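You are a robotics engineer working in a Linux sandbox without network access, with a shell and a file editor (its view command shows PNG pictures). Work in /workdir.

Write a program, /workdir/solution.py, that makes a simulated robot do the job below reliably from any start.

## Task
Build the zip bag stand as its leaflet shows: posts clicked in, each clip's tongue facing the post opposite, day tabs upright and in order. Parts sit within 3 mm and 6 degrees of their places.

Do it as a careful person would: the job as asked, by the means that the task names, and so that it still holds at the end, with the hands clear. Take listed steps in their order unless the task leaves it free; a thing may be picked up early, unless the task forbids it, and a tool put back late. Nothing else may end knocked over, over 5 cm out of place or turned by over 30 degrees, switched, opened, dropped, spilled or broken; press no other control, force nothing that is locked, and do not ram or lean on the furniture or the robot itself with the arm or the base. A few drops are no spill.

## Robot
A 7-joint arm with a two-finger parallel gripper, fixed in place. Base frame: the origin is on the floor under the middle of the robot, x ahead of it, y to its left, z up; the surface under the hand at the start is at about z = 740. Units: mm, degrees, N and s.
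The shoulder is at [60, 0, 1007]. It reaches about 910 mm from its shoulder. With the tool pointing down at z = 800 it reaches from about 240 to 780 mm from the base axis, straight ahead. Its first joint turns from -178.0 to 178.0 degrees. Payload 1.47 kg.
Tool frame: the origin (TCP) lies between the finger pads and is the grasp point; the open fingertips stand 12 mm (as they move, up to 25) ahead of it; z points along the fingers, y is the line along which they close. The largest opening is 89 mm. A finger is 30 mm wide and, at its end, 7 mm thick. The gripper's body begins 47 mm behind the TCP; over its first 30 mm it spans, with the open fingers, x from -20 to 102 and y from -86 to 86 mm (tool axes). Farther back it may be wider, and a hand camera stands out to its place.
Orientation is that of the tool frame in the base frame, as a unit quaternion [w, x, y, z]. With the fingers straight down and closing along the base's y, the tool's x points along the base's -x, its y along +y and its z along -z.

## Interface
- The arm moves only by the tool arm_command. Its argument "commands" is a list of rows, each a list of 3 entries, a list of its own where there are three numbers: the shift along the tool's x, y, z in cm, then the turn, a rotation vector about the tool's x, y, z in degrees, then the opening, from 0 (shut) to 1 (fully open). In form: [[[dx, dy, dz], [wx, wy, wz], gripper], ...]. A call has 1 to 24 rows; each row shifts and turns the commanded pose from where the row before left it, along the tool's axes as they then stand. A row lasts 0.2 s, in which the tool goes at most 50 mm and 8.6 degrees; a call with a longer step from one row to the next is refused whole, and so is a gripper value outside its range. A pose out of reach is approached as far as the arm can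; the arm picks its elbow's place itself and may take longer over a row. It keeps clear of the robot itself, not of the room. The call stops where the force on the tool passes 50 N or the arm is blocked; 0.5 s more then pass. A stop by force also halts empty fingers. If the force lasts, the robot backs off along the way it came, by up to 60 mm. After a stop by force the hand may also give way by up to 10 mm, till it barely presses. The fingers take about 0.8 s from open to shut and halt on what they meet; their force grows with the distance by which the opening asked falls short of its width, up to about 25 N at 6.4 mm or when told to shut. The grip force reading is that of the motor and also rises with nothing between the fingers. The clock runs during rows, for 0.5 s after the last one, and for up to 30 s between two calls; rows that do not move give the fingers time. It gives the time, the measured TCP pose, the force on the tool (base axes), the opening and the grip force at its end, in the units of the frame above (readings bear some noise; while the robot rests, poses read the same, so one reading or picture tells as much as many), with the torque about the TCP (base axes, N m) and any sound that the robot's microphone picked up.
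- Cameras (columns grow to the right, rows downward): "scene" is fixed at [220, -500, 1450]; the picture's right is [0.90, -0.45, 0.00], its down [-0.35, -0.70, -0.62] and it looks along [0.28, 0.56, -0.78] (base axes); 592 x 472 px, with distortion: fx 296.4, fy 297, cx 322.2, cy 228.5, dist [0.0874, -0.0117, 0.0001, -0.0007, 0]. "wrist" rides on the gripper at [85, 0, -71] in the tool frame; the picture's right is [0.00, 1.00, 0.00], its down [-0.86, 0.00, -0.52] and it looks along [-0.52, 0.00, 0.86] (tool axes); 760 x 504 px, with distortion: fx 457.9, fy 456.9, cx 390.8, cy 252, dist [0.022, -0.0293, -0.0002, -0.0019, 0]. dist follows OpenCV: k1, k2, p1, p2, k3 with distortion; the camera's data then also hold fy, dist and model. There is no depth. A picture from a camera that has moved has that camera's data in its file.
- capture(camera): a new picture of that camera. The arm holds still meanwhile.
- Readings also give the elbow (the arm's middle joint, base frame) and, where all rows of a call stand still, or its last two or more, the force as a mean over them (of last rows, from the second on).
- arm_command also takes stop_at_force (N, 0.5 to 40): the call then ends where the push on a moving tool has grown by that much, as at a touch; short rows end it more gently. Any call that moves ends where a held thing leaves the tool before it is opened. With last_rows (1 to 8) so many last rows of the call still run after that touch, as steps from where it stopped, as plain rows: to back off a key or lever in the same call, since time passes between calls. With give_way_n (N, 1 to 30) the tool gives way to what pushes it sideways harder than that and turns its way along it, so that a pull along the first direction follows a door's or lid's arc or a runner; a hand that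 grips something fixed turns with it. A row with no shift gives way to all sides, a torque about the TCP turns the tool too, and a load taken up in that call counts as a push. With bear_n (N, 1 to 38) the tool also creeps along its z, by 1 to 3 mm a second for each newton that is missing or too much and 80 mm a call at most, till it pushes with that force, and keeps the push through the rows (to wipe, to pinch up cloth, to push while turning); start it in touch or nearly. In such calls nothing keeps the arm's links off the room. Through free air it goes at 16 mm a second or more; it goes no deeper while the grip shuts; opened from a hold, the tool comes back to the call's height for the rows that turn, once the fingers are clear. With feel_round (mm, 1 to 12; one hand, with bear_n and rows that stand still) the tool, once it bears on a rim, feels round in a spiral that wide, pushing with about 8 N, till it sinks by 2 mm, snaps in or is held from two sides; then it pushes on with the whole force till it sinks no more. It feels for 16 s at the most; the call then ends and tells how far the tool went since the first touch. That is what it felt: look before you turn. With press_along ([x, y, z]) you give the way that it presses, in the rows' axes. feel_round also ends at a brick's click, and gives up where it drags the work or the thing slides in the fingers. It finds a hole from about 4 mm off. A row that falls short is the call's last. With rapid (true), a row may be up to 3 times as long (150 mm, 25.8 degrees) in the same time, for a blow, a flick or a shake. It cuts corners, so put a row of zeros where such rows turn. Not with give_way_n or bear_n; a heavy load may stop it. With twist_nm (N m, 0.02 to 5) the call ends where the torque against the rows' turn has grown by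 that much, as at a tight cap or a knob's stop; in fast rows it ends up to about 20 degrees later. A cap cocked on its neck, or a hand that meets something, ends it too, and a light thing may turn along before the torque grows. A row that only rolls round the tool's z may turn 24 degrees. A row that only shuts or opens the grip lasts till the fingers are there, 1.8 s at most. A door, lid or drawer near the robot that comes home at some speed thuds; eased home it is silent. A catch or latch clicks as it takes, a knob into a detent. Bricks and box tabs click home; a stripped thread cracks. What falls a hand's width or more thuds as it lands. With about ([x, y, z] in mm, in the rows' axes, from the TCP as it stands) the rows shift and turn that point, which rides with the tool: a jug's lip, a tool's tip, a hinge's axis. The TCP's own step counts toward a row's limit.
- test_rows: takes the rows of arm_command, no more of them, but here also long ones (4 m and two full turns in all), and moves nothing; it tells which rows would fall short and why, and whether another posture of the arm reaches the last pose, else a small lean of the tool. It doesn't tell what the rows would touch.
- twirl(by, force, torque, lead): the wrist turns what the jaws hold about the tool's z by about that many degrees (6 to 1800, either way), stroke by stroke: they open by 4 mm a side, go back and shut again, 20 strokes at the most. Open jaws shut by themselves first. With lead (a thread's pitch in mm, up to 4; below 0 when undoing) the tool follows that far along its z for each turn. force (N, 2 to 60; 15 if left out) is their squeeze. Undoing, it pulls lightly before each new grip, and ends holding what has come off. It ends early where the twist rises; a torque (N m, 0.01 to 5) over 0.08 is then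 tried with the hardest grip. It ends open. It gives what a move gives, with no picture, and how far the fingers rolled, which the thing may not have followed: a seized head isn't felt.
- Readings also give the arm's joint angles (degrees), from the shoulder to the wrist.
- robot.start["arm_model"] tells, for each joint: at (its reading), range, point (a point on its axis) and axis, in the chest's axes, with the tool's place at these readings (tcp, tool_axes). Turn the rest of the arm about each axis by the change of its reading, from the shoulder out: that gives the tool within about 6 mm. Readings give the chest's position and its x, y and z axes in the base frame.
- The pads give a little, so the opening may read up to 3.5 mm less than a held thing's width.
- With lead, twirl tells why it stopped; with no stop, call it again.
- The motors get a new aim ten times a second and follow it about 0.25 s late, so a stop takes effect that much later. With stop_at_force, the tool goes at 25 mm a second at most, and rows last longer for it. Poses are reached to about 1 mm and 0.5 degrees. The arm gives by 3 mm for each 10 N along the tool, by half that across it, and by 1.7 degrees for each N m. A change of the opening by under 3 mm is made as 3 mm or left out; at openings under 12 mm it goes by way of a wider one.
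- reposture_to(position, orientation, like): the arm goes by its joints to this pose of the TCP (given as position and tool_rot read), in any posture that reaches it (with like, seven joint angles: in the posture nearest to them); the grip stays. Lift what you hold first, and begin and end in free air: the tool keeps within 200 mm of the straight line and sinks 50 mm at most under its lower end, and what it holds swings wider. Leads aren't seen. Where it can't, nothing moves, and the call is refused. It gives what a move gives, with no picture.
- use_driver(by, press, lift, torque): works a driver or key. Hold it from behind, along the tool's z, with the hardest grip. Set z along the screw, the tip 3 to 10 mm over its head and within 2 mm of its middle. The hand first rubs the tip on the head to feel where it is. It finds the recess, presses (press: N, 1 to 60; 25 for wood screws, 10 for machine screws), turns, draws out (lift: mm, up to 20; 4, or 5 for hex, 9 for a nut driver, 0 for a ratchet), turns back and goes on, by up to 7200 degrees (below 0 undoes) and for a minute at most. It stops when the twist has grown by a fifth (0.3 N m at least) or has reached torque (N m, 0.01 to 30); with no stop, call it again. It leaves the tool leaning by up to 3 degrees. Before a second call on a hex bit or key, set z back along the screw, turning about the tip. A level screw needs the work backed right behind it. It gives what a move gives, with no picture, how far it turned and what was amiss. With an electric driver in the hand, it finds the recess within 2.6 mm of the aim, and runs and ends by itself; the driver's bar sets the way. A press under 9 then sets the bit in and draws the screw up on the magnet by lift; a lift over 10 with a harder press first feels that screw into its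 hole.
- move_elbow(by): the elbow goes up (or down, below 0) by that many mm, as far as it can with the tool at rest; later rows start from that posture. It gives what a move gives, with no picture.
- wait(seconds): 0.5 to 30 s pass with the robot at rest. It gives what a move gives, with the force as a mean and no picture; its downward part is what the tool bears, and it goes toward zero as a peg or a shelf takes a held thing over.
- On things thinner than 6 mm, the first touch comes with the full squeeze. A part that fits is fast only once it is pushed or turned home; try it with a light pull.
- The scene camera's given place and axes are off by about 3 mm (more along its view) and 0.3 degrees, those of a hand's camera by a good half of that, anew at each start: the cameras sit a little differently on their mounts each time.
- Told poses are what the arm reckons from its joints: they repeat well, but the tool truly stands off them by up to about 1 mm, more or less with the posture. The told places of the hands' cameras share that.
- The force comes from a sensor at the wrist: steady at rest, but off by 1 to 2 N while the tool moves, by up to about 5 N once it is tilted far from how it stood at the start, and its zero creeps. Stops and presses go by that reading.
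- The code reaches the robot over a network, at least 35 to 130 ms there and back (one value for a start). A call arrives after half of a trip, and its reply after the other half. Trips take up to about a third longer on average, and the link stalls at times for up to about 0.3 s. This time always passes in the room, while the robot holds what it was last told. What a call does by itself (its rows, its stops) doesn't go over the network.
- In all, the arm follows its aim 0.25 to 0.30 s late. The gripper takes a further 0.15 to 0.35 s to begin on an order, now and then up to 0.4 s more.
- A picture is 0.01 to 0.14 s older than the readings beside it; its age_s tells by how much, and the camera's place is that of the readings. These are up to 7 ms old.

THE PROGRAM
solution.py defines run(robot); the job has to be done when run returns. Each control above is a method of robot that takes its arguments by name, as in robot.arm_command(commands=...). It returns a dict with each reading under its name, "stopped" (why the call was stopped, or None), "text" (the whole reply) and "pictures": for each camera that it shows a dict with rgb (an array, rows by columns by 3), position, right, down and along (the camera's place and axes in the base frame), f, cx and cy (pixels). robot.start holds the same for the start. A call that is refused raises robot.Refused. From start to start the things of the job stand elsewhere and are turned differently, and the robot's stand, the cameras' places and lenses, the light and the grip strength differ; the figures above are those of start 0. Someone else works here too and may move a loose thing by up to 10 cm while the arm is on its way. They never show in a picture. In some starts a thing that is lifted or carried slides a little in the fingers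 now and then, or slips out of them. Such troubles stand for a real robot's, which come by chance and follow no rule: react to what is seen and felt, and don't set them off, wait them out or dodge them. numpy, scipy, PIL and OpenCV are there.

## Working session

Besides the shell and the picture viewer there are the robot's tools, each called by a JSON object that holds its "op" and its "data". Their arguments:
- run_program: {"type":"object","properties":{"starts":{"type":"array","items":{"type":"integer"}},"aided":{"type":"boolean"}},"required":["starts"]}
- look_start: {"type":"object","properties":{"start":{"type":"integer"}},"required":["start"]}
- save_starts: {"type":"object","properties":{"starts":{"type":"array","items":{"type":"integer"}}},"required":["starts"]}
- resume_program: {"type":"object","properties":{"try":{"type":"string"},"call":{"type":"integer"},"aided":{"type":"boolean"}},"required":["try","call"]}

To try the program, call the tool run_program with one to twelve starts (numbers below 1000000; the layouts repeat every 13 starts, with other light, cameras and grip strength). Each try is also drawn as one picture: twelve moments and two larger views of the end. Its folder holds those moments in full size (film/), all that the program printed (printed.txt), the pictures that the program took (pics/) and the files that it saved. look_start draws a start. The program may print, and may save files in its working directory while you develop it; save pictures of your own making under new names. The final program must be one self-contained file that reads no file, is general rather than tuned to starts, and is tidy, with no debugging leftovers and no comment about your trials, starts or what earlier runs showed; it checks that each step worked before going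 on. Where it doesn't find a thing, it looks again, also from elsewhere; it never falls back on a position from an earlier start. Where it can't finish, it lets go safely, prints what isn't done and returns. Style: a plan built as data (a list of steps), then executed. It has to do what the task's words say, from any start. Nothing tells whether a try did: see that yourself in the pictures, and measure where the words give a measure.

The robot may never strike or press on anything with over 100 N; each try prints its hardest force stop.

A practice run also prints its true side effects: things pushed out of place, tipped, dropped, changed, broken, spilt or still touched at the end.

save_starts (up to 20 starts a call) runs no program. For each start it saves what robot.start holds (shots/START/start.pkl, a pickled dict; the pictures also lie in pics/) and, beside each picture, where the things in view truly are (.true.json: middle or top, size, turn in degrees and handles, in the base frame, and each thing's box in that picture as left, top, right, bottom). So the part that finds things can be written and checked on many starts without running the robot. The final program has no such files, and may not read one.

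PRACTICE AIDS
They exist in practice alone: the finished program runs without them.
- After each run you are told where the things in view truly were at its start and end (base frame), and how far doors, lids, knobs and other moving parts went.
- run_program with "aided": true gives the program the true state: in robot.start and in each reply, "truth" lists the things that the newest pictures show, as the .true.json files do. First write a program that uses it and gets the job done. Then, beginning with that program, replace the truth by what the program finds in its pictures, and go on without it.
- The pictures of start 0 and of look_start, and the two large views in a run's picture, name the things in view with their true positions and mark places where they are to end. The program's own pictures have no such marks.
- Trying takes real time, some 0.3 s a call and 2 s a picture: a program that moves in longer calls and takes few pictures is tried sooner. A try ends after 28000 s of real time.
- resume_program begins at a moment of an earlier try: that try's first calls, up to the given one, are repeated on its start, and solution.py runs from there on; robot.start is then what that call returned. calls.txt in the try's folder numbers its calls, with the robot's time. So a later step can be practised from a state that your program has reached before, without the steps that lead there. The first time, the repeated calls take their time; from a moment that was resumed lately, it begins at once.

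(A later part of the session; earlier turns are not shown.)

```bash
cd /workdir; cat src/70_build.py
```

```text
# ---------------------------------------------------------------- the job

Step = namedtuple("Step", "what shape seat entry push")
SIDES, ROWS = dict(zip(COLUMNS, ("left", "middle", "right"))), {FAR: "back", NEAR: "front"}

# The leaflet's steps in order: the part's seat in the base's frame, how far it slides in, and the push that ends it.
# A tab stands loose in its slot, so it is only set down.
PLAN = (
    [Step(f"{ROWS[y]} {SIDES[x]} post", POST, frame((x, y, 83)), 20, 24) for y in ROWS for x in SIDES]
    + [Step(f"{ROWS[y]} rail", RAIL, frame((0, y, 81)), 74, 8) for y in ROWS]
    + [Step(f"{ROWS[y]} {SIDES[x]} clip", CLIP, frame((x, y, 139.6)) @ facing @ frame(-3.95 * Y), 22, 12)
       for y, facing in ((FAR, SAME), (NEAR, HALF_TURN)) for x in SIDES]
    + [Step(tab.name, tab, frame((x, FRONT, 41)), 12, 0) for tab, x in zip(TABS, COLUMNS)])

NEARLY = np.array([3, 3, 0.3, 0.2, 0.2, 3])
STANDING = np.array([3, 3, 0.5, 0.05, 0.05, 1])
IN_HAND = np.array([8, 0.7, 8, 0.5, 8, 0.5])
SLIDING = np.array([8, 0.7, 8, 0.05, 0.1, 0.05])
SEATED = np.array([2, 2, 2, 2, 2, 2])


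class Builder:
    """Looks, picks and seats. While a part is held, grip is its pose in the tool frame."""

    EYE_HEIGHT = 1170

    def __init__(self, robot):
        self.arm, self.world = Arm(robot), World()
        self.held, self.grip, self.held_width, self.misses = None, SAME, 0.0, 0
        self.done, self.doubts = {}, []
        self.chance = np.random.default_rng(0)

    @property
    def load(self):
        """The blocks of the held part in the tool frame."""
        return placed(self.grip, self.held.shape.solids) if self.held else NO_SOLIDS

    @property
    def body(self):
        return balls(np.vstack([hand(self.arm.opening), self.load]))

    # ------------------------------------------------------------ getting about

    def headroom(self, pose, least, body, obstacles):
        """The lowest height over a pose, from the least on, at which the hand has room all round."""
        heights = least + np.arange(0.0, 110, 10)
        tools = raised(pose, heights)
        room = obstacles.room(placed(tools, body[0]), body[1], 26)
        return heights[np.where(self.arm.kinematics.in_reach(tools), room, -np.inf).argmax()]

    def rise_clear(self, body, obstacles):
        height = self.headroom(self.arm.aim, 0, body, obstacles)
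        if height:
            self.arm.feel(raised(self.arm.aim, height), 8, 5)

    def set_opening(self, width):
        """Opens or shuts the empty fingers, after rising till they have room for that."""
        if abs(width - self.arm.opening) > 1:
            sweep = [hand(width)] + [fingers(between) for between in np.linspace(self.arm.opening, width, 5)]
            self.rise_clear(balls(np.vstack(sweep)), self.world.obstacles())
            self.arm.grip(width)

    def go_above(self, pose, lift, obstacles=None):
        """Takes the tool to a height over a pose, in a posture from which it can go straight down."""
        arm, body, obstacles = self.arm, self.body, obstacles or self.world.obstacles([self.held])
        self.rise_clear(body, obstacles)
        self.check_hold()
        height = self.headroom(pose, lift, body, obstacles)
        if height == lift or arm.kinematics.column(pose, height, obstacles, arm.joints)[0] is None:
            arm.travel(pose, lift, body, obstacles)
        else:
            arm.travel(pose, height, body, obstacles)
            if arm.feel(raised(pose, lift), 5, 5) > 5:
                raise Setback("the way down is not free", pose[:3, 3])

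    # ------------------------------------------------------------ looking

    def look(self, eye, target, heading, obstacles):
        """Takes a picture from an eye point, with the picture's top towards a heading; None if the hand cannot get there."""
        along = unit(target - eye)
        right = unit(np.cross(along, rotation(Z, heading)[:, 0]))
        pose = frame(eye, np.array([right, np.cross(along, right), along]).T) @ inverse(CAMERA)
        centres, radii = self.body
        if obstacles.room(placed(pose, centres), radii, 30) < 30:
            return None
        try:
            self.go_above(pose, 0, obstacles)
        except NoWay:
            return None
        return self.arm.view(self.load)

    def look_around(self, target, distance, headings):
        obstacles = self.world.obstacles([self.held])
        views = [self.look(target + distance * rotation(Z, heading) @ [0.5, 0, 0.87], target, heading, obstacles) for heading in headings]
        return [view for view in views if view]

    def scan(self, area):
        """Pictures from an uneven grid over an area; where the hand cannot be overhead, it looks from further in."""
        views, obstacles = [], self.world.obstacles([self.held])
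        if not self.held:
            self.set_opening(0)
        for row, x in enumerate(spaced(*area[:, 0], 115)):
            for y in spaced(*area[:, 1], 120)[::(-1) ** row]:
                spot = np.array([x, y]) + self.chance.uniform(-22, 22, 2)
                for share in (0, 0.15, 0.3, 0.45):
                    eye = np.r_[spot + share * (Arm.HOME - spot), self.EYE_HEIGHT]
                    view = self.look(eye, np.r_[(spot + eye[:2]) / 2, TABLE], 0, obstacles)
                    if view:
                        views.append(view)
                        break
        return views

    def survey(self):
        """Maps the table, corrects the camera's place on the hand by the base's edges, and finds the kit."""
        world, arm = self.world, self.arm
        arm.reach(raised(arm.aim, max(0, 1080 - arm.aim[2, 3])))
        views = self.scan(np.array([[380.0, -340], [800, 380]]))
        world.map_walls(views)
        views += self.scan(np.array([[380.0, -580], [800, -340]])) + self.scan(np.array([[800.0, -340], [900, 380]]))
        world.map_walls(views)
        if not world.find_base(views, WORKSPACE):
            raise Setback("the base was not found")
        self.make_map(views, self.look_around(world.base.place, 400, (-130, -65, 65, 130)))

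    def make_map(self, views, around):
        world, arm = self.world, self.arm
        arm.errors = calibrate([world.base], views + around, arm.errors, (8, 5, 3, 2, 1.5, 1))
        world.find_parts(views, WORKSPACE)
        arm.errors = calibrate(world.things, views + around, arm.errors, (3, 2, 1.5, 1))
        world.find_parts(views, WORKSPACE)
        world.find_clutter(views, WORKSPACE)

    def rescan(self, area):
        """Maps an area anew."""
        world = self.world
        views = self.scan(np.clip(area, [380, -640], [900, 440]))
        if within(world.base.place, area + [[-120], [120]]):
            world.find_base(views, np.clip(area + [[-250], [250]], *WORKSPACE))
        world.find_parts(views, area, self.held)
        world.find_clutter(views, area, self.held)

    def locate_base(self, views):
        """Corrects the base's pose by fresh views."""
        world = self.world
        others = np.vstack([world.solids(world.base.pose, [world.base, self.held] + world.built), placed(self.arm.pose, self.load)])
        match = fit(Assembly(world.built), world.base.pose, views, others, STANDING, reaches=(4, 3, 2, 1.2, 0.8, 0.6))
        if match.support < 0.55:
            raise Setback("the base is not where it was seen", world.base.place)
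        world.move_base(match.pose)

    # ------------------------------------------------------------ choosing a grasp

    def goals(self, step):
        return self.world.base.pose @ step.seat @ step.shape.twins

    def free_spot(self):
        """A place on the table in front of the robot with room around it."""
        spots = grid(range(380, 520, 20), range(-300, 300, 20), [TABLE + 10])
        room = np.minimum(170, self.world.obstacles([self.held]).tree.query(spots)[0])
        return spots[(room - 0.05 * np.linalg.norm(spots[:, :2] - Arm.HOME, axis=1)).argmax()] - 10 * Z

    def layings(self, shape, rest):
        """The poses in which a part may be laid down on a free spot."""
        return (frame(self.free_spot()) @ spin(Z, np.arange(0.0, 360, 90))[:, None] @ rest @ shape.twins[:2]).reshape(-1, 4, 4)

    def plan_relay(self, thing, step, limit, fineness):
        """A grasp that lays a part down where, or in such a way that, it is easier to take to its seat."""
        halfway = None
        for rest in thing.shape.rests:
            grasp = plan_grasp(thing, self.layings(thing.shape, rest), self.world, self.arm, limit, fineness)
            if grasp:
                pose, thing.pose = thing.pose, grasp.goal
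                onward = plan_grasp(thing, self.goals(step), self.world, self.arm)
                thing.pose = pose
                if onward:
                    return grasp
                if not halfway and rest[2, 2] > pose[2, 2] + 0.5:
                    halfway = grasp
        return halfway

    def choose(self, step):
        """The best grasp of any loose part for a step, and whether it leads straight to the seat.

        Parts that lie on the base go first, and where all grasps are awkward they are sought more finely.
        """
        world, direct, relay, best = self.world, None, None, None
        parts = sorted(world.loose(step.shape), key=lambda part: np.linalg.norm(part.place[:2] - Arm.HOME))
        for some, fineness, good in ((list(filter(world.lies_on_base, parts)), 1, 20), (parts, 1, 7), (parts, 3, 0)):
            for part in some:
                limit = direct.cost - 0.5 if direct else COSTLIEST
                direct = plan_grasp(part, self.goals(step), world, self.arm, limit, fineness) or direct
            for part in some if not direct or direct.cost > 7 else []:
                limit = min(relay.cost if relay else COSTLIEST, direct.cost - 4 if direct else COSTLIEST)
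                relay = self.plan_relay(part, step, limit, fineness) or relay
            best = relay if not direct or (relay and relay.cost < direct.cost - 4) else direct
            if best and best.cost < good:
                break
        if not best:
            raise Setback(f"no {step.shape.name} can be taken", WORKSPACE)
        return best, best is direct

    def placing(self, goals):
        """The index of the goal that is best reached with the part as it is held, or None."""
        obstacles, hold, costs = self.world.obstacles([self.held]), inverse(self.grip), []
        for goal in goals:
            cost = placings(hold[None], self.held_width, goal[None], obstacles, self.arm.kinematics)[2].min(initial=np.inf)
            costs.append(cost + self.arm.kinematics.column(goal @ hold, CLEARING, obstacles, self.arm.joints)[1])
        return int(np.argmin(costs)) if np.isfinite(min(costs)) else None

    # ------------------------------------------------------------ taking up and laying down

    def pick(self, grasp):
        """Takes a part up, after a close look at how it lies."""
        arm, world, thing = self.arm, self.world, grasp.thing
        thing.failed_grasps.append(grasp.pick)
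        self.set_opening(grasp.opening)
        self.go_above(grasp.pick, HOVER)
        match = world.recognise(thing.shape, thing.pose, [arm.view()], [thing], NEARLY, loyalty=0.12)
        if match.support < 0.5:
            raise Setback(f"the {thing.shape.name} is not where it was seen", thing.place)
        (distance, angle), before, thing.pose = apart(match.pose, thing.pose), thing.pose, match.pose
        if distance > 5 or angle > 6:
            raise Setback(f"the {thing.shape.name} lies otherwise than it seemed")
        yaw = Rotation.from_matrix(thing.pose[:3, :3] @ before[:3, :3].T).as_rotvec(degrees=True)[2]
        pick = frame(thing.place) @ spin(Z, yaw) @ frame(-before[:3, 3]) @ grasp.pick
        arm.reach(raised(pick, HOVER))
        if arm.feel(raised(pick, 6)) > 4 or arm.feel(pick, stride=1.2) > 3:
            raise Setback("the fingers met something", thing.place)
        if arm.reading["stopped"]:
            arm.relax(1.2)
        arm.grip(0)
        if abs(arm.width - grasp.width) > 2.5:
            arm.grip(grasp.opening)
            raise Setback(f"the fingers did not close squarely on the {thing.shape.name}", thing.place)
        self.held, self.grip, self.held_width, self.misses = thing, inverse(grasp.hold), arm.width, 0
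        thing.failed_grasps.clear()
        self.lift()
        self.measure_grip(arm.view())

    def lift(self):
        """Raises the held part, first drawing it aside if it lies under something."""
        arm, (centres, radii) = self.arm, balls(placed(self.arm.aim, self.load))
        shifts = np.vstack([np.zeros(3)] + [distance * rotation(Z, np.arange(0.0, 360, 45))[:, 0] for distance in (7, 14)])
        column = centres + shifts[:, None, None] + np.multiply.outer([6, 14, 24, 36, 50], Z)[:, None]
        if Obstacles(self.world.clutter, TABLE).gap(column[0], radii, 1).min() < 1:
            room = self.world.obstacles([self.held]).gap(column, radii, 3).min(1)
            arm.feel(frame(shifts[(room - 0.1 * np.linalg.norm(shifts, axis=1)).argmax()] + 2 * Z) @ arm.aim, 6, 2)
        arm.feel(raised(arm.aim, HOVER), 10, 5)
        self.check_hold()

    def check_hold(self):
        if self.held and self.arm.width < self.held_width - 3.5:
            self.world.things.remove(self.held)
            name, self.held = self.held.shape.name, None
            raise Setback(f"the {name} slipped out", self.arm.pose[:3, 3])

    def measure_grip(self, view):
        """Finds how the held part sits between the fingers, trying further afield if it has slid.

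        The outline of a small part tells little of its turn, so that has to show clearly to be believed.
        """
        shape, pads, best = self.held.shape, frame((0, 0, 15)), Match(SAME, 0.0)
        slides = sorted(grid((0, -7, 7), (0, -7, 7), (0, -12, 12, -25, 25, -45, 45)), key=lambda slide: np.abs(slide).sum())
        for x, z, angle in slides:
            firm = shape.radius < 50 and not angle
            guess = view.tool @ pads @ frame((x, 0, z)) @ spin(Y, angle) @ inverse(pads) @ self.grip
            match = fit(shape, guess, [view], spread=SLIDING if firm else IN_HAND, axes=view.tool[:3, :3],
                        reaches=(3, 2, 1.2, 0.8, 0.6))
            merit = match.support - (0.12 if shape.radius < 50 and angle else 0)
            best = Match(match.pose, merit) if merit > best.support + 0.04 else best
            if best.support > 0.72:
                break
        if best.support < 0.45:
            self.misses += 1
            raise Setback(f"the {shape.name} cannot be made out in the fingers")
        self.grip = inverse(view.tool) @ best.pose

    def release(self):
        """Lets the held part go where it is and rises clear of it. Returns a picture taken on the way."""
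        arm, thing = self.arm, self.held
        thing.pose, self.held = arm.pose @ self.grip, None
        arm.grip(self.held_width + 10)
        arm.feel(raised(arm.aim, 30), 8, 5)
        view = arm.view()
        arm.feel(raised(arm.aim, CLEARING - 30), 8, 5)
        return view

    def lay_down(self, goal=None):
        """Lays the held part on a free spot, at the given pose or else however suits the grip."""
        arm, thing = self.arm, self.held
        for goals in [] if goal is not None else [self.layings(thing.shape, rest) for rest in thing.shape.rests]:
            index = self.placing(goals)
            if index is not None:
                goal = goals[index]
                break
        if goal is None:
            put = frame(self.free_spot()) @ spin(X, 180)
            goal = put @ self.grip
            goal = raised(goal, TABLE - np.vstack([placed(goal, thing.shape.corners), placed(put, fingers(0)[0])])[:, 2].min())
        put = goal @ inverse(self.grip)
        self.go_above(put, CLEARING)
        arm.feel(raised(put, 4))
        arm.feel(raised(put, -3), 2, 0.7)
        self.check_hold()
        view = self.release()
        match = self.world.recognise(thing.shape, goal, [view], [thing], loyalty=0.12)
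        if match.support < 0.5:
            raise Setback(f"the {thing.shape.name} is not seen where it was laid", thing.place)
        thing.pose = match.pose

    # ------------------------------------------------------------ seating

    def line_up(self, step):
        """Brings the held part just over its seat, by pictures that show both. Returns the tool's pose for the seat."""
        arm, twin = self.arm, self.placing(self.goals(step))
        if twin is None:
            self.misses += 2
            raise Setback("the grip does not suit the seat")
        put = self.goals(step)[twin] @ inverse(self.grip)
        self.go_above(put, CLEARING)
        for _ in range(3):
            arm.feel(raised(put, step.entry + 10), 4, 5)
            self.check_hold()
            view = arm.view()
            self.measure_grip(view)
            self.locate_base([view])
            before, put = put, self.goals(step)[twin] @ inverse(self.grip)
            distance, angle = apart(before, put)
            if distance < 4 and angle < 3:
                arm.feel(raised(put, step.entry + 7))
                return put
            if distance > 12 or angle > 10:
                break
            arm.feel(raised(put, step.entry + 20))
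        raise Setback("the part or the base has shifted")

    def slide_in(self, step, put):
        """Slides the held part down into its seat, feeling round for the opening if it lands on the rim."""
        arm = self.arm
        short = arm.feel(raised(put, 2), 5, 2)
        if abs(short + 2 - step.entry) < 5:
            arm.feel_round(2.5, 8)
            arm.relax()
            put = raised(arm.aim, put[2, 3] - arm.aim[2, 3])
            short = arm.feel(raised(put, 2), 5, 2)
        return put if short < 3.5 else None

    def seat(self, step):
        """Slides the held part into its seat, pushes it home and lets it go. One that jams is drawn out, if it comes freely."""
        arm, thing, over = self.arm, self.held, self.line_up(step)
        put = self.slide_in(step, over)
        self.check_hold()
        if put is None:
            self.misses += 1
            arm.relax()
            if arm.feel(raised(over, step.entry + 15), 7, 2) < 16:
                raise Setback("the part did not find its seat", thing.place if self.misses > 1 else None)
            put = raised(arm.aim, over[2, 3] - arm.aim[2, 3])
        if step.push:
            heard = arm.glide(raised(put, -step.push - 2), 1.5, stop_at_force=step.push)
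            arm.relax()
        else:
            heard = arm.glide(raised(put, -2), 0.5, stop_at_force=1.5)
        self.check_hold()
        view = self.release()
        self.count_in(step, thing, "snap" in heard)
        if not self.is_seated(step, [view]):
            self.inspect([step], thing.place, 300)

    def count_in(self, step, thing, clicked):
        """Counts a part as built in. A post that was not heard to click is pressed first."""
        thing.seat, self.done[step.what] = step.seat, thing
        self.world.move_base(self.world.base.pose)
        if step.shape is POST and not clicked:
            self.press(step)

    def press(self, step):
        """Presses on a part's top with the shut fingers."""
        arm, thing, obstacles = self.arm, self.done[step.what], self.world.obstacles()
        top = frame(np.r_[thing.place[:2], thing.solids[..., 2].max() + fingertip(0)])
        tools = top @ spin(Z, np.arange(0.0, 360, 90)) @ spin(X, 180)
        tool = min(tools, key=lambda tool: arm.kinematics.column(tool, 40, obstacles, arm.joints)[1])
        self.set_opening(0)
        self.go_above(tool, 40)
        arm.feel(raised(tool, -2), 4, 2)
        arm.glide(raised(arm.aim, -25), 1.5, stop_at_force=1.4 * step.push)
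        arm.relax()
        arm.reach(raised(tool, 50))

    def sits(self, step, pose):
        """Whether a pose is that of a step's seat, as nearly as pictures can tell."""
        shift = pose[:3, 3] - self.goals(step)[0, :3, 3]
        return np.hypot(*shift[:2]) < 4 and -5 < shift[2] < 2.5 and apart(pose, self.goals(step))[1].min() < 6

    def is_seated(self, step, views):
        """Whether the views show a step's part at its seat."""
        thing = self.done[step.what]
        match = self.world.recognise(thing.shape, thing.pose, views, [thing], SEATED, loyalty=0.12)
        return match.support > 0.5 and self.sits(step, match.pose)

    def inspect(self, steps, target, distance):
        """Looks at built parts from several sides; those that are not at their seats count as loose again."""
        self.set_opening(0)
        views = self.look_around(target, distance, (-140, -70, 0, 70, 140))
        self.locate_base(views)
        amiss = [step for step in steps if not self.is_seated(step, views)]
        for step in amiss:
            self.done.pop(step.what).seat = None
        if amiss:
            raise Setback("not in its seat: " + ", ".join(step.what for step in amiss), target)

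    # ------------------------------------------------------------ the whole

    def recover(self):
        """Gets the hand out into the open and looks at the places in doubt."""
        arm = self.arm
        self.check_hold()
        arm.relax()
        arm.feel(raised(arm.aim, np.clip(900 - arm.aim[2, 3], 1, 80)), 12, 5)
        if self.held and self.misses > 1:
            self.doubts.append(self.free_spot())
            self.lay_down()
        while self.doubts:
            place = self.doubts[-1]
            self.rescan(place if place is WORKSPACE else place[:2] + [[-165], [165]])
            self.doubts = [other for other in self.doubts if other is WORKSPACE is not place
                           or place is not WORKSPACE and np.linalg.norm((other - place)[:2]) > 60]

    def do(self, step):
        """Does a step, unless a part is found to be in its seat after all."""
        for thing in self.world.loose(step.shape):
            if not self.held and self.sits(step, thing.pose):
                return self.count_in(step, thing, False)
        while not self.held:
            grasp, direct = self.choose(step)
            self.pick(grasp)
            if not direct:
                self.lay_down(grasp.goal)
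        self.seat(step)

    def build(self):
        """Works through the plan, taking it up again after each setback, till all is checked or too much has gone wrong."""
        setbacks = Counter()
        while setbacks[len(self.done)] < 12:
            try:
                if self.world.floor > TABLE:
                    self.survey()
                elif setbacks:
                    self.recover()
                for step in PLAN:
                    if step.what not in self.done:
                        self.do(step)
                self.inspect(PLAN, self.world.base.place + 70 * Z, 380)
                return True
            except Setback as setback:
                print(f"After {len(self.done)} parts: {setback}")
                setbacks[len(self.done)] += 3 if setback.place is WORKSPACE else 1
                self.doubts += [] if setback.place is None else [setback.place]
        return False

    def withdraw(self):
        """Lays down what is held and takes the hand up and away."""
        if self.held:
            self.lay_down()
        self.go_above(frame((*Arm.HOME, 1050)) @ spin(X, 180), 0)


def run(robot):
    builder = Builder(robot)
    checked = builder.build()
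    try:
        builder.withdraw()
    except Setback as setback:
        print(f"On withdrawing: {setback}")
    missing = [step.what for step in PLAN if step.what not in builder.done]
    print("The stand is built." if checked else "Not done: " + ", ".join(missing + ["the last check"]))
```

```bash
cd /workdir; cat dev/x_log.py dev/lib.py dev/t26.py dev/rep.py dev/show.sh dev/ed.py; nproc; free -g
```

```text
import pickle,time,json,functools,resource,traceback
np.set_printoptions(suppress=True,linewidth=200,precision=1)
_LOG=open('log.txt','a'); _S=dict(depth=0,t=0.0,n=0,pic=0,truth=[])
def log(*a): print('%6.1f c%-4d'%(_S['t'],_S['n']),'  '*_S['depth'],*a,file=_LOG,flush=True)
def _p(T): return '%s r%s'%(T[:3,3].round(1),Rotation.from_matrix(T[:3,:3]).as_rotvec(degrees=True).round(1))
def _d(A,B):
    return 'd%s r%s'%((B[:3,3]-A[:3,3]).round(2).tolist(),Rotation.from_matrix(B[:3,:3]@A[:3,:3].T).as_rotvec(degrees=True).round(1).tolist())
def _wrap(cls,name,pre=None,post=None):
    f=getattr(cls,name)
    @functools.wraps(f)
    def g(self,*a,**k):
        st=pre(self,*a,**k) if pre else None
        if isinstance(st,str): log(name,st)
        _S['depth']+=1
        try: r=f(self,*a,**k)
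        except Setback as e:
            if not getattr(e,'logged',0): log('!!',name,'SETBACK',e); e.logged=1
            raise
        finally: _S['depth']-=1
        if post:
            s=post(self,r,st,*a,**k)
            if s: log(name,'->',s)
        return r
    setattr(cls,name,g)
def _save(b,name):
    w=b.world; th=w.things
    pickle.dump(dict(things=[(t.shape.name,t.pose,t.seat) for t in th],clutter=w.clutter,walls=w.walls,errors=b.arm.errors,done={k:th.index(v) for k,v in b.done.items() if v in th},n=_S['n'],joints=b.arm.joints),open(name,'wb'))
_tilt=lambda T:np.degrees(np.arccos(np.clip(-T[2,2],-1,1)))
def _do(b,s):
    _save(b,'w_%s.pkl'%s.what.replace(' ','_')); return '======== '+s.what+' cpu %.0f rss %d'%(time.process_time(),resource.getrusage(0).ru_maxrss/1e3)
_wrap(Builder,'do',_do)
_wrap(Builder,'survey',lambda b:'',lambda b,r,st:'%s err %s base %s'%({s.name:len(b.world.all(s)) for s in KIT if len(b.world.all(s))!=KIT[s]},np.round(b.arm.errors,2).tolist(),_p(b.world.base.pose)))
_wrap(Builder,'choose',None,lambda b,r,st,s:'%s at %s cost %.1f tilt %.0f/%.0f open %.0f/%.0f'%('direct' if r[1] else 'RELAY',r[0].thing.place.round(),r[0].cost,_tilt(r[0].pick),_tilt(r[0].goal@r[0].hold),r[0].opening,r[0].width))
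for _n in 'pick lift lay_down line_up seat press inspect recover withdraw release'.split():
    if hasattr(Builder,_n): _wrap(Builder,_n,lambda b,*a,**k:'')
_wrap(Builder,'rescan',lambda b,a,*r:str(a.round().tolist()),lambda b,r,st,*a:'%s'%({s.name:len(b.world.all(s)) for s in KIT if len(b.world.all(s))!=KIT[s]}))
_wrap(Builder,'measure_grip',lambda b,*a,**k:b.grip.copy(),lambda b,r,st,*a,**k:'pic %d sup %.2f '%(_S['pic'],_S.get('sup',0))+_d(st,b.grip))
_wrap(Builder,'locate_base',lambda b,*a,**k:b.world.base.pose.copy(),lambda b,r,st,*a,**k:'sup %.2f '%_S.get('sup',0)+_d(st,b.world.base.pose))
_wrap(Builder,'is_seated',None,lambda b,r,st,s,*a,**k:'%s %s %s'%(s.what,r,_S.get('rec')))
def _rec(w,r,st,shape,pose,views,*a,**k):
    _S['rec']='sup %.2f '%r.support+_d(pose,r.pose)
    if len(views)==1 and a and a[0] and a[0][0].seat is None: return 'pic %d %s '%(_S['pic'],shape.name)+_S['rec']
_wrap(World,'recognise',None,_rec)
_fit=fit
def fit(*a,**k):
    m=_fit(*a,**k); _S['sup']=m.support; return m
def _gl(a,r,st,target,*s,**k):
    rd=a.reading
    if k or rd['stopped'] or r.strip('[]None'):
        return 'short %s F%s w%.1f %s %s %s'%((target[:3,3]-a.pose[:3,3]).round(1),np.array(rd['wrist_force']),a.width,k,'STOP '+str(rd['stopped'])[:50] if rd['stopped'] else '',r if r.strip('[]None') else '')
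_wrap(Arm,'glide',None,_gl)
_wrap(Arm,'grip',None,lambda a,r,st,w:'%.1f: %.1f F%s'%(w,a.width,np.array(a.reading['wrist_force'])))
_wrap(Arm,'reach',None,lambda a,r,st,t,*s:None if r else 'FAILED '+_d(a.pose,t)+a.reading['text'][:200])
class _Proxy:
    def __init__(s,robot): s.r=robot; s.Refused=robot.Refused; s.start=robot.start
    def __getattr__(s,n):
        def f(**k):
            _S['n']+=1
            try: o=getattr(s.r,n)(**k)
            except s.Refused as e:
                log('refused',n,np.round(k.get('like',0)),str(e)[:100]); raise
            _S['t']=o.get('time_s',_S['t']); _S['last']=o
            if o.get('pictures'): _S['pic']+=1
            if n=='capture':
                v=_S['b'].arm
                print(json.dumps(dict(pic=_S['pic'],joints=v.joints.tolist(),width=v.width,truth=o.get('truth'))),file=open('caps.jsonl','a'))
            if n!='arm_command' and (o.get('heard') or o.get('stopped')): log(n,o.get('heard'),o.get('stopped'))
            return o
        return f
_init=Builder.__init__
def _binit(b,robot): _init(b,robot); _S['b']=b
Builder.__init__=_binit
_run=run
def run(robot):
    try: _run(_Proxy(robot))
    except Exception: log(traceback.format_exc()); raise
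    finally: log('END cpu %.0f rss %d'%(time.process_time(),resource.getrusage(0).ru_maxrss/1e3)); _save(_S['b'],'w_end.pkl')
_wrap(Arm,'feel_round',lambda a,*r:a.pose.copy(),lambda a,r,st,*k:_d(st,a.pose)+' F%s '%np.array(a.reading['wrist_force'])+str(a.reading['stopped'])+' '+str(a.reading.get('heard'))+' | '+a.reading['text'].split('\n')[0][:200])

_print=print
def print(*a,**k):
    if k or 'one' in str(a[0])[:8] or 'built' in str(a[0]): _print(str(a[0])[:60],*a[1:],**k) if not k else _print(*a,**k)
import sys,glob,json,pickle,time,os
os.environ.setdefault('OMP_NUM_THREADS','1'); os.environ.setdefault('OPENBLAS_NUM_THREADS','1')
sys.path.insert(0,'/workdir/dev')
for _f in sorted(glob.glob('/workdir/src/*.py')): exec(compile(open(_f).read(),_f,'exec'))
from util import grid as tile, zoom
np.set_printoptions(suppress=True,linewidth=170,precision=2)
BY={0:-150,1:-50,2:-250,3:-250,4:-150,5:-250,6:-150,7:-50,8:-150,9:-150,10:-150,11:-100,12:-50}
MOUNTS_=json.load(open('/workdir/dev/mounts.json'))
def runname(i): return '004_start0' if i==0 else f'005_start{i}'
def loadpic(f):
    p=json.load(open(f[:-4]+'.json')); p['rgb']=cv2.imread(f)[...,::-1].copy(); return p
def runviews(i,cal=True):
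    m=twist(np.array(MOUNTS_[str(i)])) if cal else SAME
    return [View(loadpic(f),88.8,m) for f in sorted(glob.glob(f'/workdir/runs/{runname(i)}/pics/*_wrist.png'))[1:]]
def truthof(i): return json.load(open(f'/workdir/runs/{runname(i)}/truth.json'))
def wire(im,view,solids,col=(0,0,255)):
    for c in solids:
        uv=view.project(c)
        for f in FACES: cv2.polylines(im,[np.int32(uv[f]*16)],True,col,1,cv2.LINE_AA,4)
    return im
def dots(im,view,shape,pose,others=NO_SOLIDS,col=(0,0,255)):
    s,o=visible_edges(shape,pose,view,others)
    for u,k in zip(view.project(placed(pose,shape.edges[s])),o): cv2.circle(im,tuple(np.int32(u*16)),12,col if k else (255,255,0),-1,cv2.LINE_AA,4)
    return im
def bgr(v): return v.rgb[...,::-1].copy()
def yawof(T): return np.degrees(np.arctan2(T[1,0],T[0,0]))
SHAPES={s.name:s for s in KIT}
TRUE={'post':'white post','rail':'grey rail','clip':'green bag clip','MON tab':'yellow day','TUE tab':'red day','WED tab':'blue day'}
def loadworld(run):
    d=pickle.load(open(f'/workdir/runs/{run}/world.pkl','rb')); w=World(); w.things=[Thing(SHAPES[n],p) for n,p in d['things']]
    w.clutter,w.walls,w.floor=d['clutter'],d['walls'],TABLE; return w,d
def drawworld(w,s=0.8,extra=()):
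    im=np.full((int(900*s),int(1400*s),3),255,np.uint8)
    uv=lambda p:np.int32(np.stack([(650-p[...,1])*s,(1100-p[...,0])*s],-1))
    def pts(p,c):
        u=uv(p); ok=(u>=0).all(1)&(u<[im.shape[1],im.shape[0]]).all(1); im[u[ok,1],u[ok,0]]=c[ok] if np.ndim(c)>1 else c
    pts(w.walls,(0,160,0))
    c=w.clutter[np.argsort(w.clutter[:,2])]
    if len(c):
        col=cv2.applyColorMap(np.uint8(np.clip((c[:,2]-740)*2,0,255))[None],cv2.COLORMAP_JET)[0]
        for d in ([0,0,0],[1.3,0,0],[0,1.3,0],[1.3,1.3,0]): pts(c+d,col)
    for t in w.things:
        for b in t.solids: cv2.polylines(im,[cv2.convexHull(uv(b))],True,(0,0,0) if t.shape in(BASE,RACK,HOLDER) else (200,0,200),1)
    for sol,col in extra:
        for b in sol: cv2.polylines(im,[cv2.convexHull(uv(b))],True,col,1)
    return im
def compare(w,TR):
    out=[]
    for t in w.things:
        if t.shape.name in TRUE:
            c=[x for x in TR if TRUE[t.shape.name] in x['name']]
            x=min(c,key=lambda x:np.linalg.norm(t.place-x['centre']),default=None)
            if x is None or np.linalg.norm(t.place-x['centre'])>15: out.append(f'{t.shape.name} UNMATCHED {t.place.round()}'); continue
            e=t.place-x['centre']; dy=(yawof(t.pose)-x['yaw']+180)%360-180
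            if not(t.shape is CLIP or (t.shape is POST and x['tilt']>45)): dy=(dy+90)%180-90
            if np.abs(e).max()>3 or abs(dy)>2 or abs(np.degrees(np.arccos(t.pose[2,2]))-x['tilt'])%177>3: out.append(f"{t.shape.name} at {x['centre']} err {e.round(1)} yaw {dy:.1f} tilt {np.degrees(np.arccos(t.pose[2,2])):.1f}/{x['tilt']}")
    for x in TR:
        if any(v in x['name'] for v in TRUE.values()) and min(np.linalg.norm(t.place-x['centre']) for t in w.things)>15: out.append(f"MISSED {x['name']} {x['centre']} tilt {x['tilt']}")
    return out
def startof(i): return pickle.load(open(f'/workdir/shots/{i}/start.pkl','rb'))
class FakeRobot:
    class Refused(Exception): pass
    def __init__(s,i): s.start=startof(i)
def surveyviews(run,K):
    V=[]; q=K.zero; ob=Obstacles(ROBOT_BODY,0)
    for f in sorted(glob.glob(f'/workdir/runs/{run}/pics/*_wrist.png'))[1:]:
        v=View(loadpic(f),fingers(0),np.zeros((6,7)),np.zeros(13)); p=K.column(v.told,0,ob,q)[0]; q=q if p is None else p; v.sway=K.sway(q); V.append(v)
    return V
def saveworld(i,b): pickle.dump(dict(things=[(t.shape.name,t.pose) for t in b.world.things],clutter=b.world.clutter,walls=b.world.walls,errors=b.arm.errors),open(f'/workdir/tmp/world{i}.pkl','wb'))
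def offworld(i):
    d=pickle.load(open(f'/workdir/tmp/world{i}.pkl','rb')); b=Builder(FakeRobot(i)); w=b.world; w.things=[Thing(SHAPES[n],p) for n,p in d['things']]
    w.clutter,w.walls,w.floor=d['clutter'],d['walls'],TABLE; b.arm.errors=d['errors']; return b
def runworld(run,name,i=None):
    d=pickle.load(open(f'/workdir/runs/{run}/w_{name}.pkl','rb')); b=Builder(FakeRobot(int(run.split('start')[1])%13)); w=b.world
    for n,p,s in d['things']:
        t=Thing(SHAPES[n],p); t.seat=s; w.things.append(t)
    w.clutter,w.walls,w.floor=d['clutter'],d['walls'],TABLE; b.arm.errors=d['errors']; b.done={k:w.things[v] for k,v in d['done'].items()}
    b.arm.reading=dict(b.arm.reading); b.arm.reading['joint angles']=d['joints']; return b
def runpics(run):
    F=sorted(glob.glob(f'/workdir/runs/{run}/pics/*_wrist.png'),key=lambda f:int(os.path.basename(f).split('_')[0]))
    C={c['pic']:c for c in map(json.loads,open(f'/workdir/runs/{run}/caps.jsonl'))}
    err=pickle.load(open(f'/workdir/runs/{run}/w_end.pkl','rb'))['errors']; K=Kinematics(startof(int(run.split('start')[1])%13))
    def get(n):
        v=View(loadpic(F[n]),fingers(C[n]['width']),K.sway(np.array(C[n]['joints'])),err); v.truth=C[n]['truth']; v.raw=loadpic(F[n])['rgb']; return v
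    return get
def overlay(v,shape,pose,half=110,z=4,others=NO_SOLIDS):
    c=np.int32(v.project(pose[:3,3])); im=cv2.copyMakeBorder(bgr(v),half,half,half,half,cv2.BORDER_CONSTANT)[c[1]:c[1]+2*half,c[0]:c[0]+2*half]
    im=cv2.resize(im,None,fx=z,fy=z,interpolation=cv2.INTER_CUBIC)
    for _,shown,outline in sightings(shape,pose,[v],others):
        for u,k in zip(v.project(placed(pose,shape.edges[shown])),outline): cv2.circle(im,tuple(np.int32(((u-c+half)+0.5)*z)),2,(0,0,255) if k else (255,0,255),-1)
    return im
"""Offline kinematic run of the whole plan (no vision)."""
from lib import *
import resource
class Sim:
    class Refused(Exception): pass
    def __init__(s,i):
        s.start=startof(i); s.K=Kinematics(s.start); s.K.low[:]=[-175,-116,-175,20,-175,-95,-175]; s.K.high[:]=[175,118,175,181,175,178,175]
        s.q=np.array(s.start['joint angles']); s.T=told_pose(s.start); s.w=88.8; s.n=0; s.Q=[]; s.short=0
    def out(s):
        return {'position':s.T[:3,3],'tool_rot':np.roll(Rotation.from_matrix(s.T[:3,:3]).as_quat(),1),'joint angles':s.q,'width':s.w,'stopped':None,'wrist_force':[0,0,0]}
    def arm_command(s,commands,**k):
        for d,r,g in commands:
            s.T=s.T@twist(np.r_[np.array(d)*10,r]); s.w=g*WIDEST
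        for _ in range(30):
            E=inverse(s.K.forward(s.q)[0])@s.T; e=np.r_[E[:3,3],Rotation.from_matrix(E[:3,:3]).as_rotvec(degrees=True)]
            if np.abs(e).max()<0.05: break
            d=np.linalg.pinv(s.K.sway(s.q))@e; s.q=s.q+d*min(1,5/np.abs(d).max())
        if ((s.q<s.K.low)|(s.q>s.K.high)).any(): s.short+=1
        return s.out()
    def reposture_to(s,position,orientation,like):
        s.n+=1; s.q=np.array(like); s.Q.append(s.q); s.T=frame(position,Rotation.from_quat(np.roll(orientation,-1)).as_matrix()); return s.out()
def sim(i):
    b=offworld(i); r=Sim(i); e=b.arm.errors; b.arm=Arm(r); return b,r
if __name__=='__main__':
  for i in map(int,sys.argv[1:]):
    b,r=sim(i); w=b.world; arm=b.arm; t0=time.process_time(); out=[]
    for step in PLAN:
        for attempt in range(5):
            t1=time.process_time(); stage='choose'; n0=r.n
            try:
                g,direct=b.choose(step); tilt=lambda T:np.degrees(np.arccos(min(1,-T[2,2]))); g.thing.failed_grasps.append(g.pick); t2=time.process_time()
                stage='pick'; b.set_opening(g.opening); b.go_above(g.pick,HOVER); arm.glide(g.pick); arm.grip(g.width); qp=arm.joints
                b.held,b.grip,b.held_width=g.thing,inverse(g.hold),g.width; b.lift(); g.thing.failed_grasps.clear()
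                stage='put'; put=g.goal@g.hold; b.go_above(put,CLEARING); arm.glide(put); qq=arm.joints; b.held=None; g.thing.pose=g.goal; arm.grip(g.width+10); arm.glide(raised(put,CLEARING))
                if g.cost>5 or not direct or len(sys.argv)==2 or time.process_time()-t2>3: out.append('   %s %s at %s cost %.1f tilt %.0f/%.0f open %.0f/%.0f q %s %s jumps %d (%.1f+%.1fs)'%(step.what,'' if direct else 'RELAY',g.pick[:2,3].round(),g.cost,tilt(g.pick),tilt(put),g.opening,g.width,np.int32(qp[3:6]),np.int32(qq[3:6]),r.n-n0,t2-t1,time.process_time()-t2))
                if direct: g.thing.seat=step.seat; break
            except Setback as e:
                out.append(f'   {step.what} FAIL in {stage}: {e} {[t.place.round() for t in w.loose(step.shape)] if stage=="choose" else g.pick[:3,3].round()}')
                pickle.dump((arm.joints,g.pick if stage=='pick' else put,stage),open(f'/workdir/tmp/fail{i}.pkl','wb')) if stage!='choose' else 0
                b.held=None
                if stage=='choose': break
        if not any(t.seat is step.seat for t in w.things):
            t=(w.loose(step.shape) or [None])[0]
            if t: t.seat=step.seat; w.move_base(w.base.pose)
    Q=np.array(r.Q); print(i,'cpu %.0f jumps %d limit hits %d'%(time.process_time()-t0,r.n,r.short),'q4',np.int32([Q[:,3].min(),Q[:,3].max()]),'q6',np.int32([Q[:,5].min(),Q[:,5].max()])); print('\n'.join(out),flush=True)
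"""Short report of runs: python3 dev/rep.py 013"""
import sys,glob,re
for run in sorted(glob.glob(f'/workdir/runs/{sys.argv[1]}*'),key=lambda r:int(r.split('start')[1])):
    L=open(run+'/log.txt').read().split('\n'); step=''; out=[]; n=lambda k:sum(k in l for l in L)
    for l in L:
        m=re.search('======== (.*) cpu',l)
        if m: step=m.group(1)
        big=False
        m=re.search(r'measure_grip -> .* d\[(.*)\] r\[(.*)\]',l)
        if m: big=max(abs(float(x)) for x in m.group(1).split(','))>3.5 or abs(float(m.group(2).split(',')[1]))>6
        if big or any(k in l for k in ('SETBACK','left the tool','Traceback','Error','FAILED',' press ','False sup','INJECT','blocked','passed')) or ('rescan ->' in l and '{}' not in l) or ('survey ->' in l and '-> {}' not in l):
            out.append('   '+step+': '+re.sub(' +',' ',l.strip())[:150].split(' ',1)[1])
    print(run.split('/')[-1],[re.sub(' +',' ',l) for l in L if 'END' in l],'relays',n('RELAY'),'feel_round',n('feel_round ->'),'refused',n('refused'),'snaps',n('snap'))
    print('\n'.join(out[:int(sys.argv[2]) if len(sys.argv)>2 else 14]+['   ... %d in all'%len(out)]*(len(out)>14)))
#!/bin/bash
# show.sh RUNDIRPREFIX from to  (call numbers)
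awk -v a=$2 -v b=$3 '{n=substr($2,2)+0} n>=a && n<=b' /workdir/runs/$1/log.txt | sed -e 's/stopped in row//; s/the force on the tool changed.*by*//; s/.stop_at_force.: //; s/  */ /g' | cut -c1-${4:-140} | awk '{$1="";print}'
def sub(f,a,b,n=1):
    s=open(f).read(); assert s.count(a)>=1,(f,a); open(f,'w').write(s.replace(a,b,n))
def between(f,a,b,new):
    s=open(f).read(); i=s.index(a); j=s.index(b,i) if b else len(s); open(f,'w').write(s[:i]+new+s[j:])
G,H,V,W,A,P,B=['/workdir/src/%s.py'%n for n in '10_geometry 20_hand 30_vision 40_world 50_arm 60_grasp 70_build'.split()]
2
               total        used        free      shared  buff/cache   available
Mem:               3           0           3           0           0           3
Swap:              0           0           0
```

```bash
cd /workdir; cat dev/drops.py dev/x_drop.py dev/t32.py dev/t35.py dev/t29.py; ls runs | tail -40; du -sh runs; df -h . | tail -1
```

```text
from lib import *
def cases(runs=('017_start0','017_start5','017_start6','017_start11')):
    for run in runs:
        C={c['pic']:c for c in map(json.loads,open(f'/workdir/runs/{run}/caps.jsonl'))}
        for d in map(json.loads,open(f'/workdir/runs/{run}/drops.jsonl')):
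            shape=SHAPES[d['shape']]; T={}
            for n in range(d['p0'],d['p1']+1):
                for x in C[n]['truth'] or []:
                    if TRUE[shape.name] in x['name']: T[tuple(np.round(np.array(x['centre'])/3))]=x
            d['run']=run; d['all']=list(T.values()); d['shape']=shape; yield d
def load(d):
    get=runpics(d['run']); b=runworld(d['run'],'d%d'%d['k']); V=[get(n) for n in range(d['p0'],d['p1']+1)]
    known=b.world.all(d['shape']); d['new']=[x for x in d['all'] if all(np.linalg.norm(t.place-x['centre'])>6 for t in known) and within(np.array(x['centre']),np.array(d['area']))]
    return b,V
def report(d,w):
    out=[]
    for x in d['new']:
        t=min(w.all(d['shape']),key=lambda t:np.linalg.norm(t.place-x['centre']),default=None); e=np.linalg.norm(t.place-x['centre']) if t else 99
        tl=np.degrees(np.arccos(np.clip(t.pose[2,2],-1,1))) if t else 0; dt=abs(tl-x['tilt'])
        if d['shape'] is RAIL: dt=min(dt,abs(180-tl-x['tilt']))
        out.append(('ok  ' if e<3 and dt<5 else 'MISS' if e>20 else 'BAD ')+f" {x['centre']} tilt {x['tilt']} yaw {x['yaw']}"+(f" e {e:.1f} tilt {tl:.0f} yaw {yawof(t.pose):.0f}" if e<20 else ''))
    return out
if __name__=='__main__':
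    for d in cases(sys.argv[1:]):
        b,V=load(d); w=b.world; t0=time.time(); w.find_parts(V,np.array(d['area']))
        for o in report(d,w) or ['-']: print(d['run'][4:],d['k'],d['shape'].name,len(V),o,'%.0fs'%(time.time()-t0),flush=True)
import os
_start=int(os.path.basename(os.getcwd()).split('start')[1]); _rng=np.random.default_rng(_start)
def _dump(b,tag,shape,p0,p1,area):
    _save(b,'w_%s.pkl'%tag)
    print(json.dumps(dict(tag=tag,shape=shape.name,p0=p0,p1=p1,area=area.tolist())),file=open('drops.jsonl','a'))
def _dropjob(b):
    b.survey(); w=b.world; arm=b.arm
    for step in PLAN[:_start%4]:
        try: b.do(step)
        except Setback as e: b.doubts+=[] if e.place is None else [e.place]; b.recover()
    order=[CLIP,MON,POST,CLIP,RAIL,TUE,CLIP,POST,WED,CLIP,RAIL,POST,CLIP]; used=[]
    for k,shape in enumerate(order):
        try:
            step=[s for s in PLAN if s.shape is shape and s.what not in b.done][0]
            g,direct=b.choose(step); b.pick(g); used.append(g.thing)
            put=b.goals(step)[0]@inverse(b.grip) if not direct else g.goal@g.hold
            if not direct: put=g.goal@g.hold
            s=_rng.uniform(0,1); here=arm.aim; T=(put if _rng.random()<.5 else here).copy(); T[:3,3]=here[:3,3]*(1-s)+s*(put[:3,3]+100*Z)
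            try: b.go_above(T,0)
            except NoWay: pass
            log('INJECT drop',shape.name,arm.pose[:3,3].round()); arm.grip(b.held_width+12); w.things.remove(b.held); b.held=None
            area=arm.pose[:2,3]+[[-165],[165]]; _save(b,'w_d%d.pkl'%k); p0=_S['pic']+1
            b.rescan(area)
            print(json.dumps(dict(k=k,shape=shape.name,p0=p0,p1=_S['pic'],area=area.tolist())),file=open('drops.jsonl','a'))
        except Setback as e:
            log('exp setback',e)
            if b.held: arm.grip(b.held_width+12); w.things.remove(b.held); b.held=None
            if e.place is not None and e.place is not WORKSPACE: b.doubts=[e.place]; b.recover()
    return True
if _start%26<13: Builder.build=_dropjob
from drops import *
out=[]
for d in cases(sys.argv[2:]):
    b,V=load(d); w=b.world; shape=d['shape']; area=np.array(d['area'])
    cloud=edge_cloud(V); cloud=cloud[within(cloud,area)&(cloud[:,2]>TABLE+2)]
    pickle.dump(cloud,open(f"../tmp/cloud_{d['run']}_{d['k']}.pkl",'wb'))
    cloud=cloud[outside(cloud,np.vstack([t.solids for t in w.things]))>2]; n1=len(cloud)
    bg=runworld(d['run'],'d0').world.clutter; cloud=cloud[cKDTree(bg).query(cloud)[0]>6]
    t0=time.time(); P=strays(shape,cloud,6) if len(cloud)>10 else []; t1=time.time()-t0
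    for x in d['new']:
        if x['centre'][2]>1000: continue
        e=[np.linalg.norm(p[:3,3]-x['centre']) for p in P]; near=(np.linalg.norm(cloud-x['centre'],axis=1)<shape.radius+2).sum()
        print(d['run'][9:],d['k'],shape.name,np.int32(x['centre']),x['tilt'],'cloud',n1,len(cloud),near,np.int32(e),'%.1fs'%t1,flush=True)
import pickle,numpy as np
np.set_printoptions(suppress=True,precision=2,linewidth=200)
H=pickle.load(open('../tmp/cls_hover.pkl','rb')); D=pickle.load(open('../tmp/cls_drop.pkl','rb'))
f=lambda R:R[:,0]-2*np.clip(R[:,2]-.8,0,.2)
print(np.sort([f(R)[0]-f(R)[1:].max() for _,_,R in H])); print(np.sort([R[0,0] for _,_,R in H]))
for _,n,R in D:
    m=f(R); o=np.argsort(-m)[:2]
    print(n[0][9:],*n[1:],*[f'| {m[i]:.2f} t{R[i,4]:.0f} y{R[i,5]:.0f}' for i in o])
from t26 import *
b,r=sim(3); w=b.world; K=b.arm.kinematics
t=min(w.all(POST),key=lambda t:np.linalg.norm(t.place-[829,-36,750]))
w.things=[x for x in w.things if x.shape is not POST or x is t]; p0=t.pose; rng=np.random.default_rng(0)
for k in range(6):
    t.pose=moved(p0,rng.normal(0,1,6)*[.7,.7,.5,.2,.2,.5]*(k>0))
    t0=time.time()
    try:
        g,d=b.choose(PLAN[5]); print(d,g.cost,g.pick[:3,3],g.pick[:3,2],g.pick[:3,0],g.opening,round(time.time()-t0),Rotation.from_matrix((g.pick@inverse(g.hold)@inverse(t.pose))[:3,:3]).as_rotvec(degrees=True))
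    except Setback as e: print(e)
print(resource.getrusage(0).ru_maxrss/1e3)
008_start0
009_start0
009_start4
010_start1
010_start10
010_start11
010_start12
010_start2
010_start3
010_start4
010_start5
010_start6
010_start7
010_start8
010_start9
011_start0
012_start0
013_start1
013_start2
013_start4
013_start7
013_start8
013_start9
014_start2
014_start3
014_start5
015_start2
015_start7
015_start8
015_start9
016_start2
017_start0
017_start11
017_start16
017_start23
017_start25
017_start5
017_start6
018_start0
019_start0
2.1G	runs
/dev/vda        252G  3.5G   78G   5% /
```

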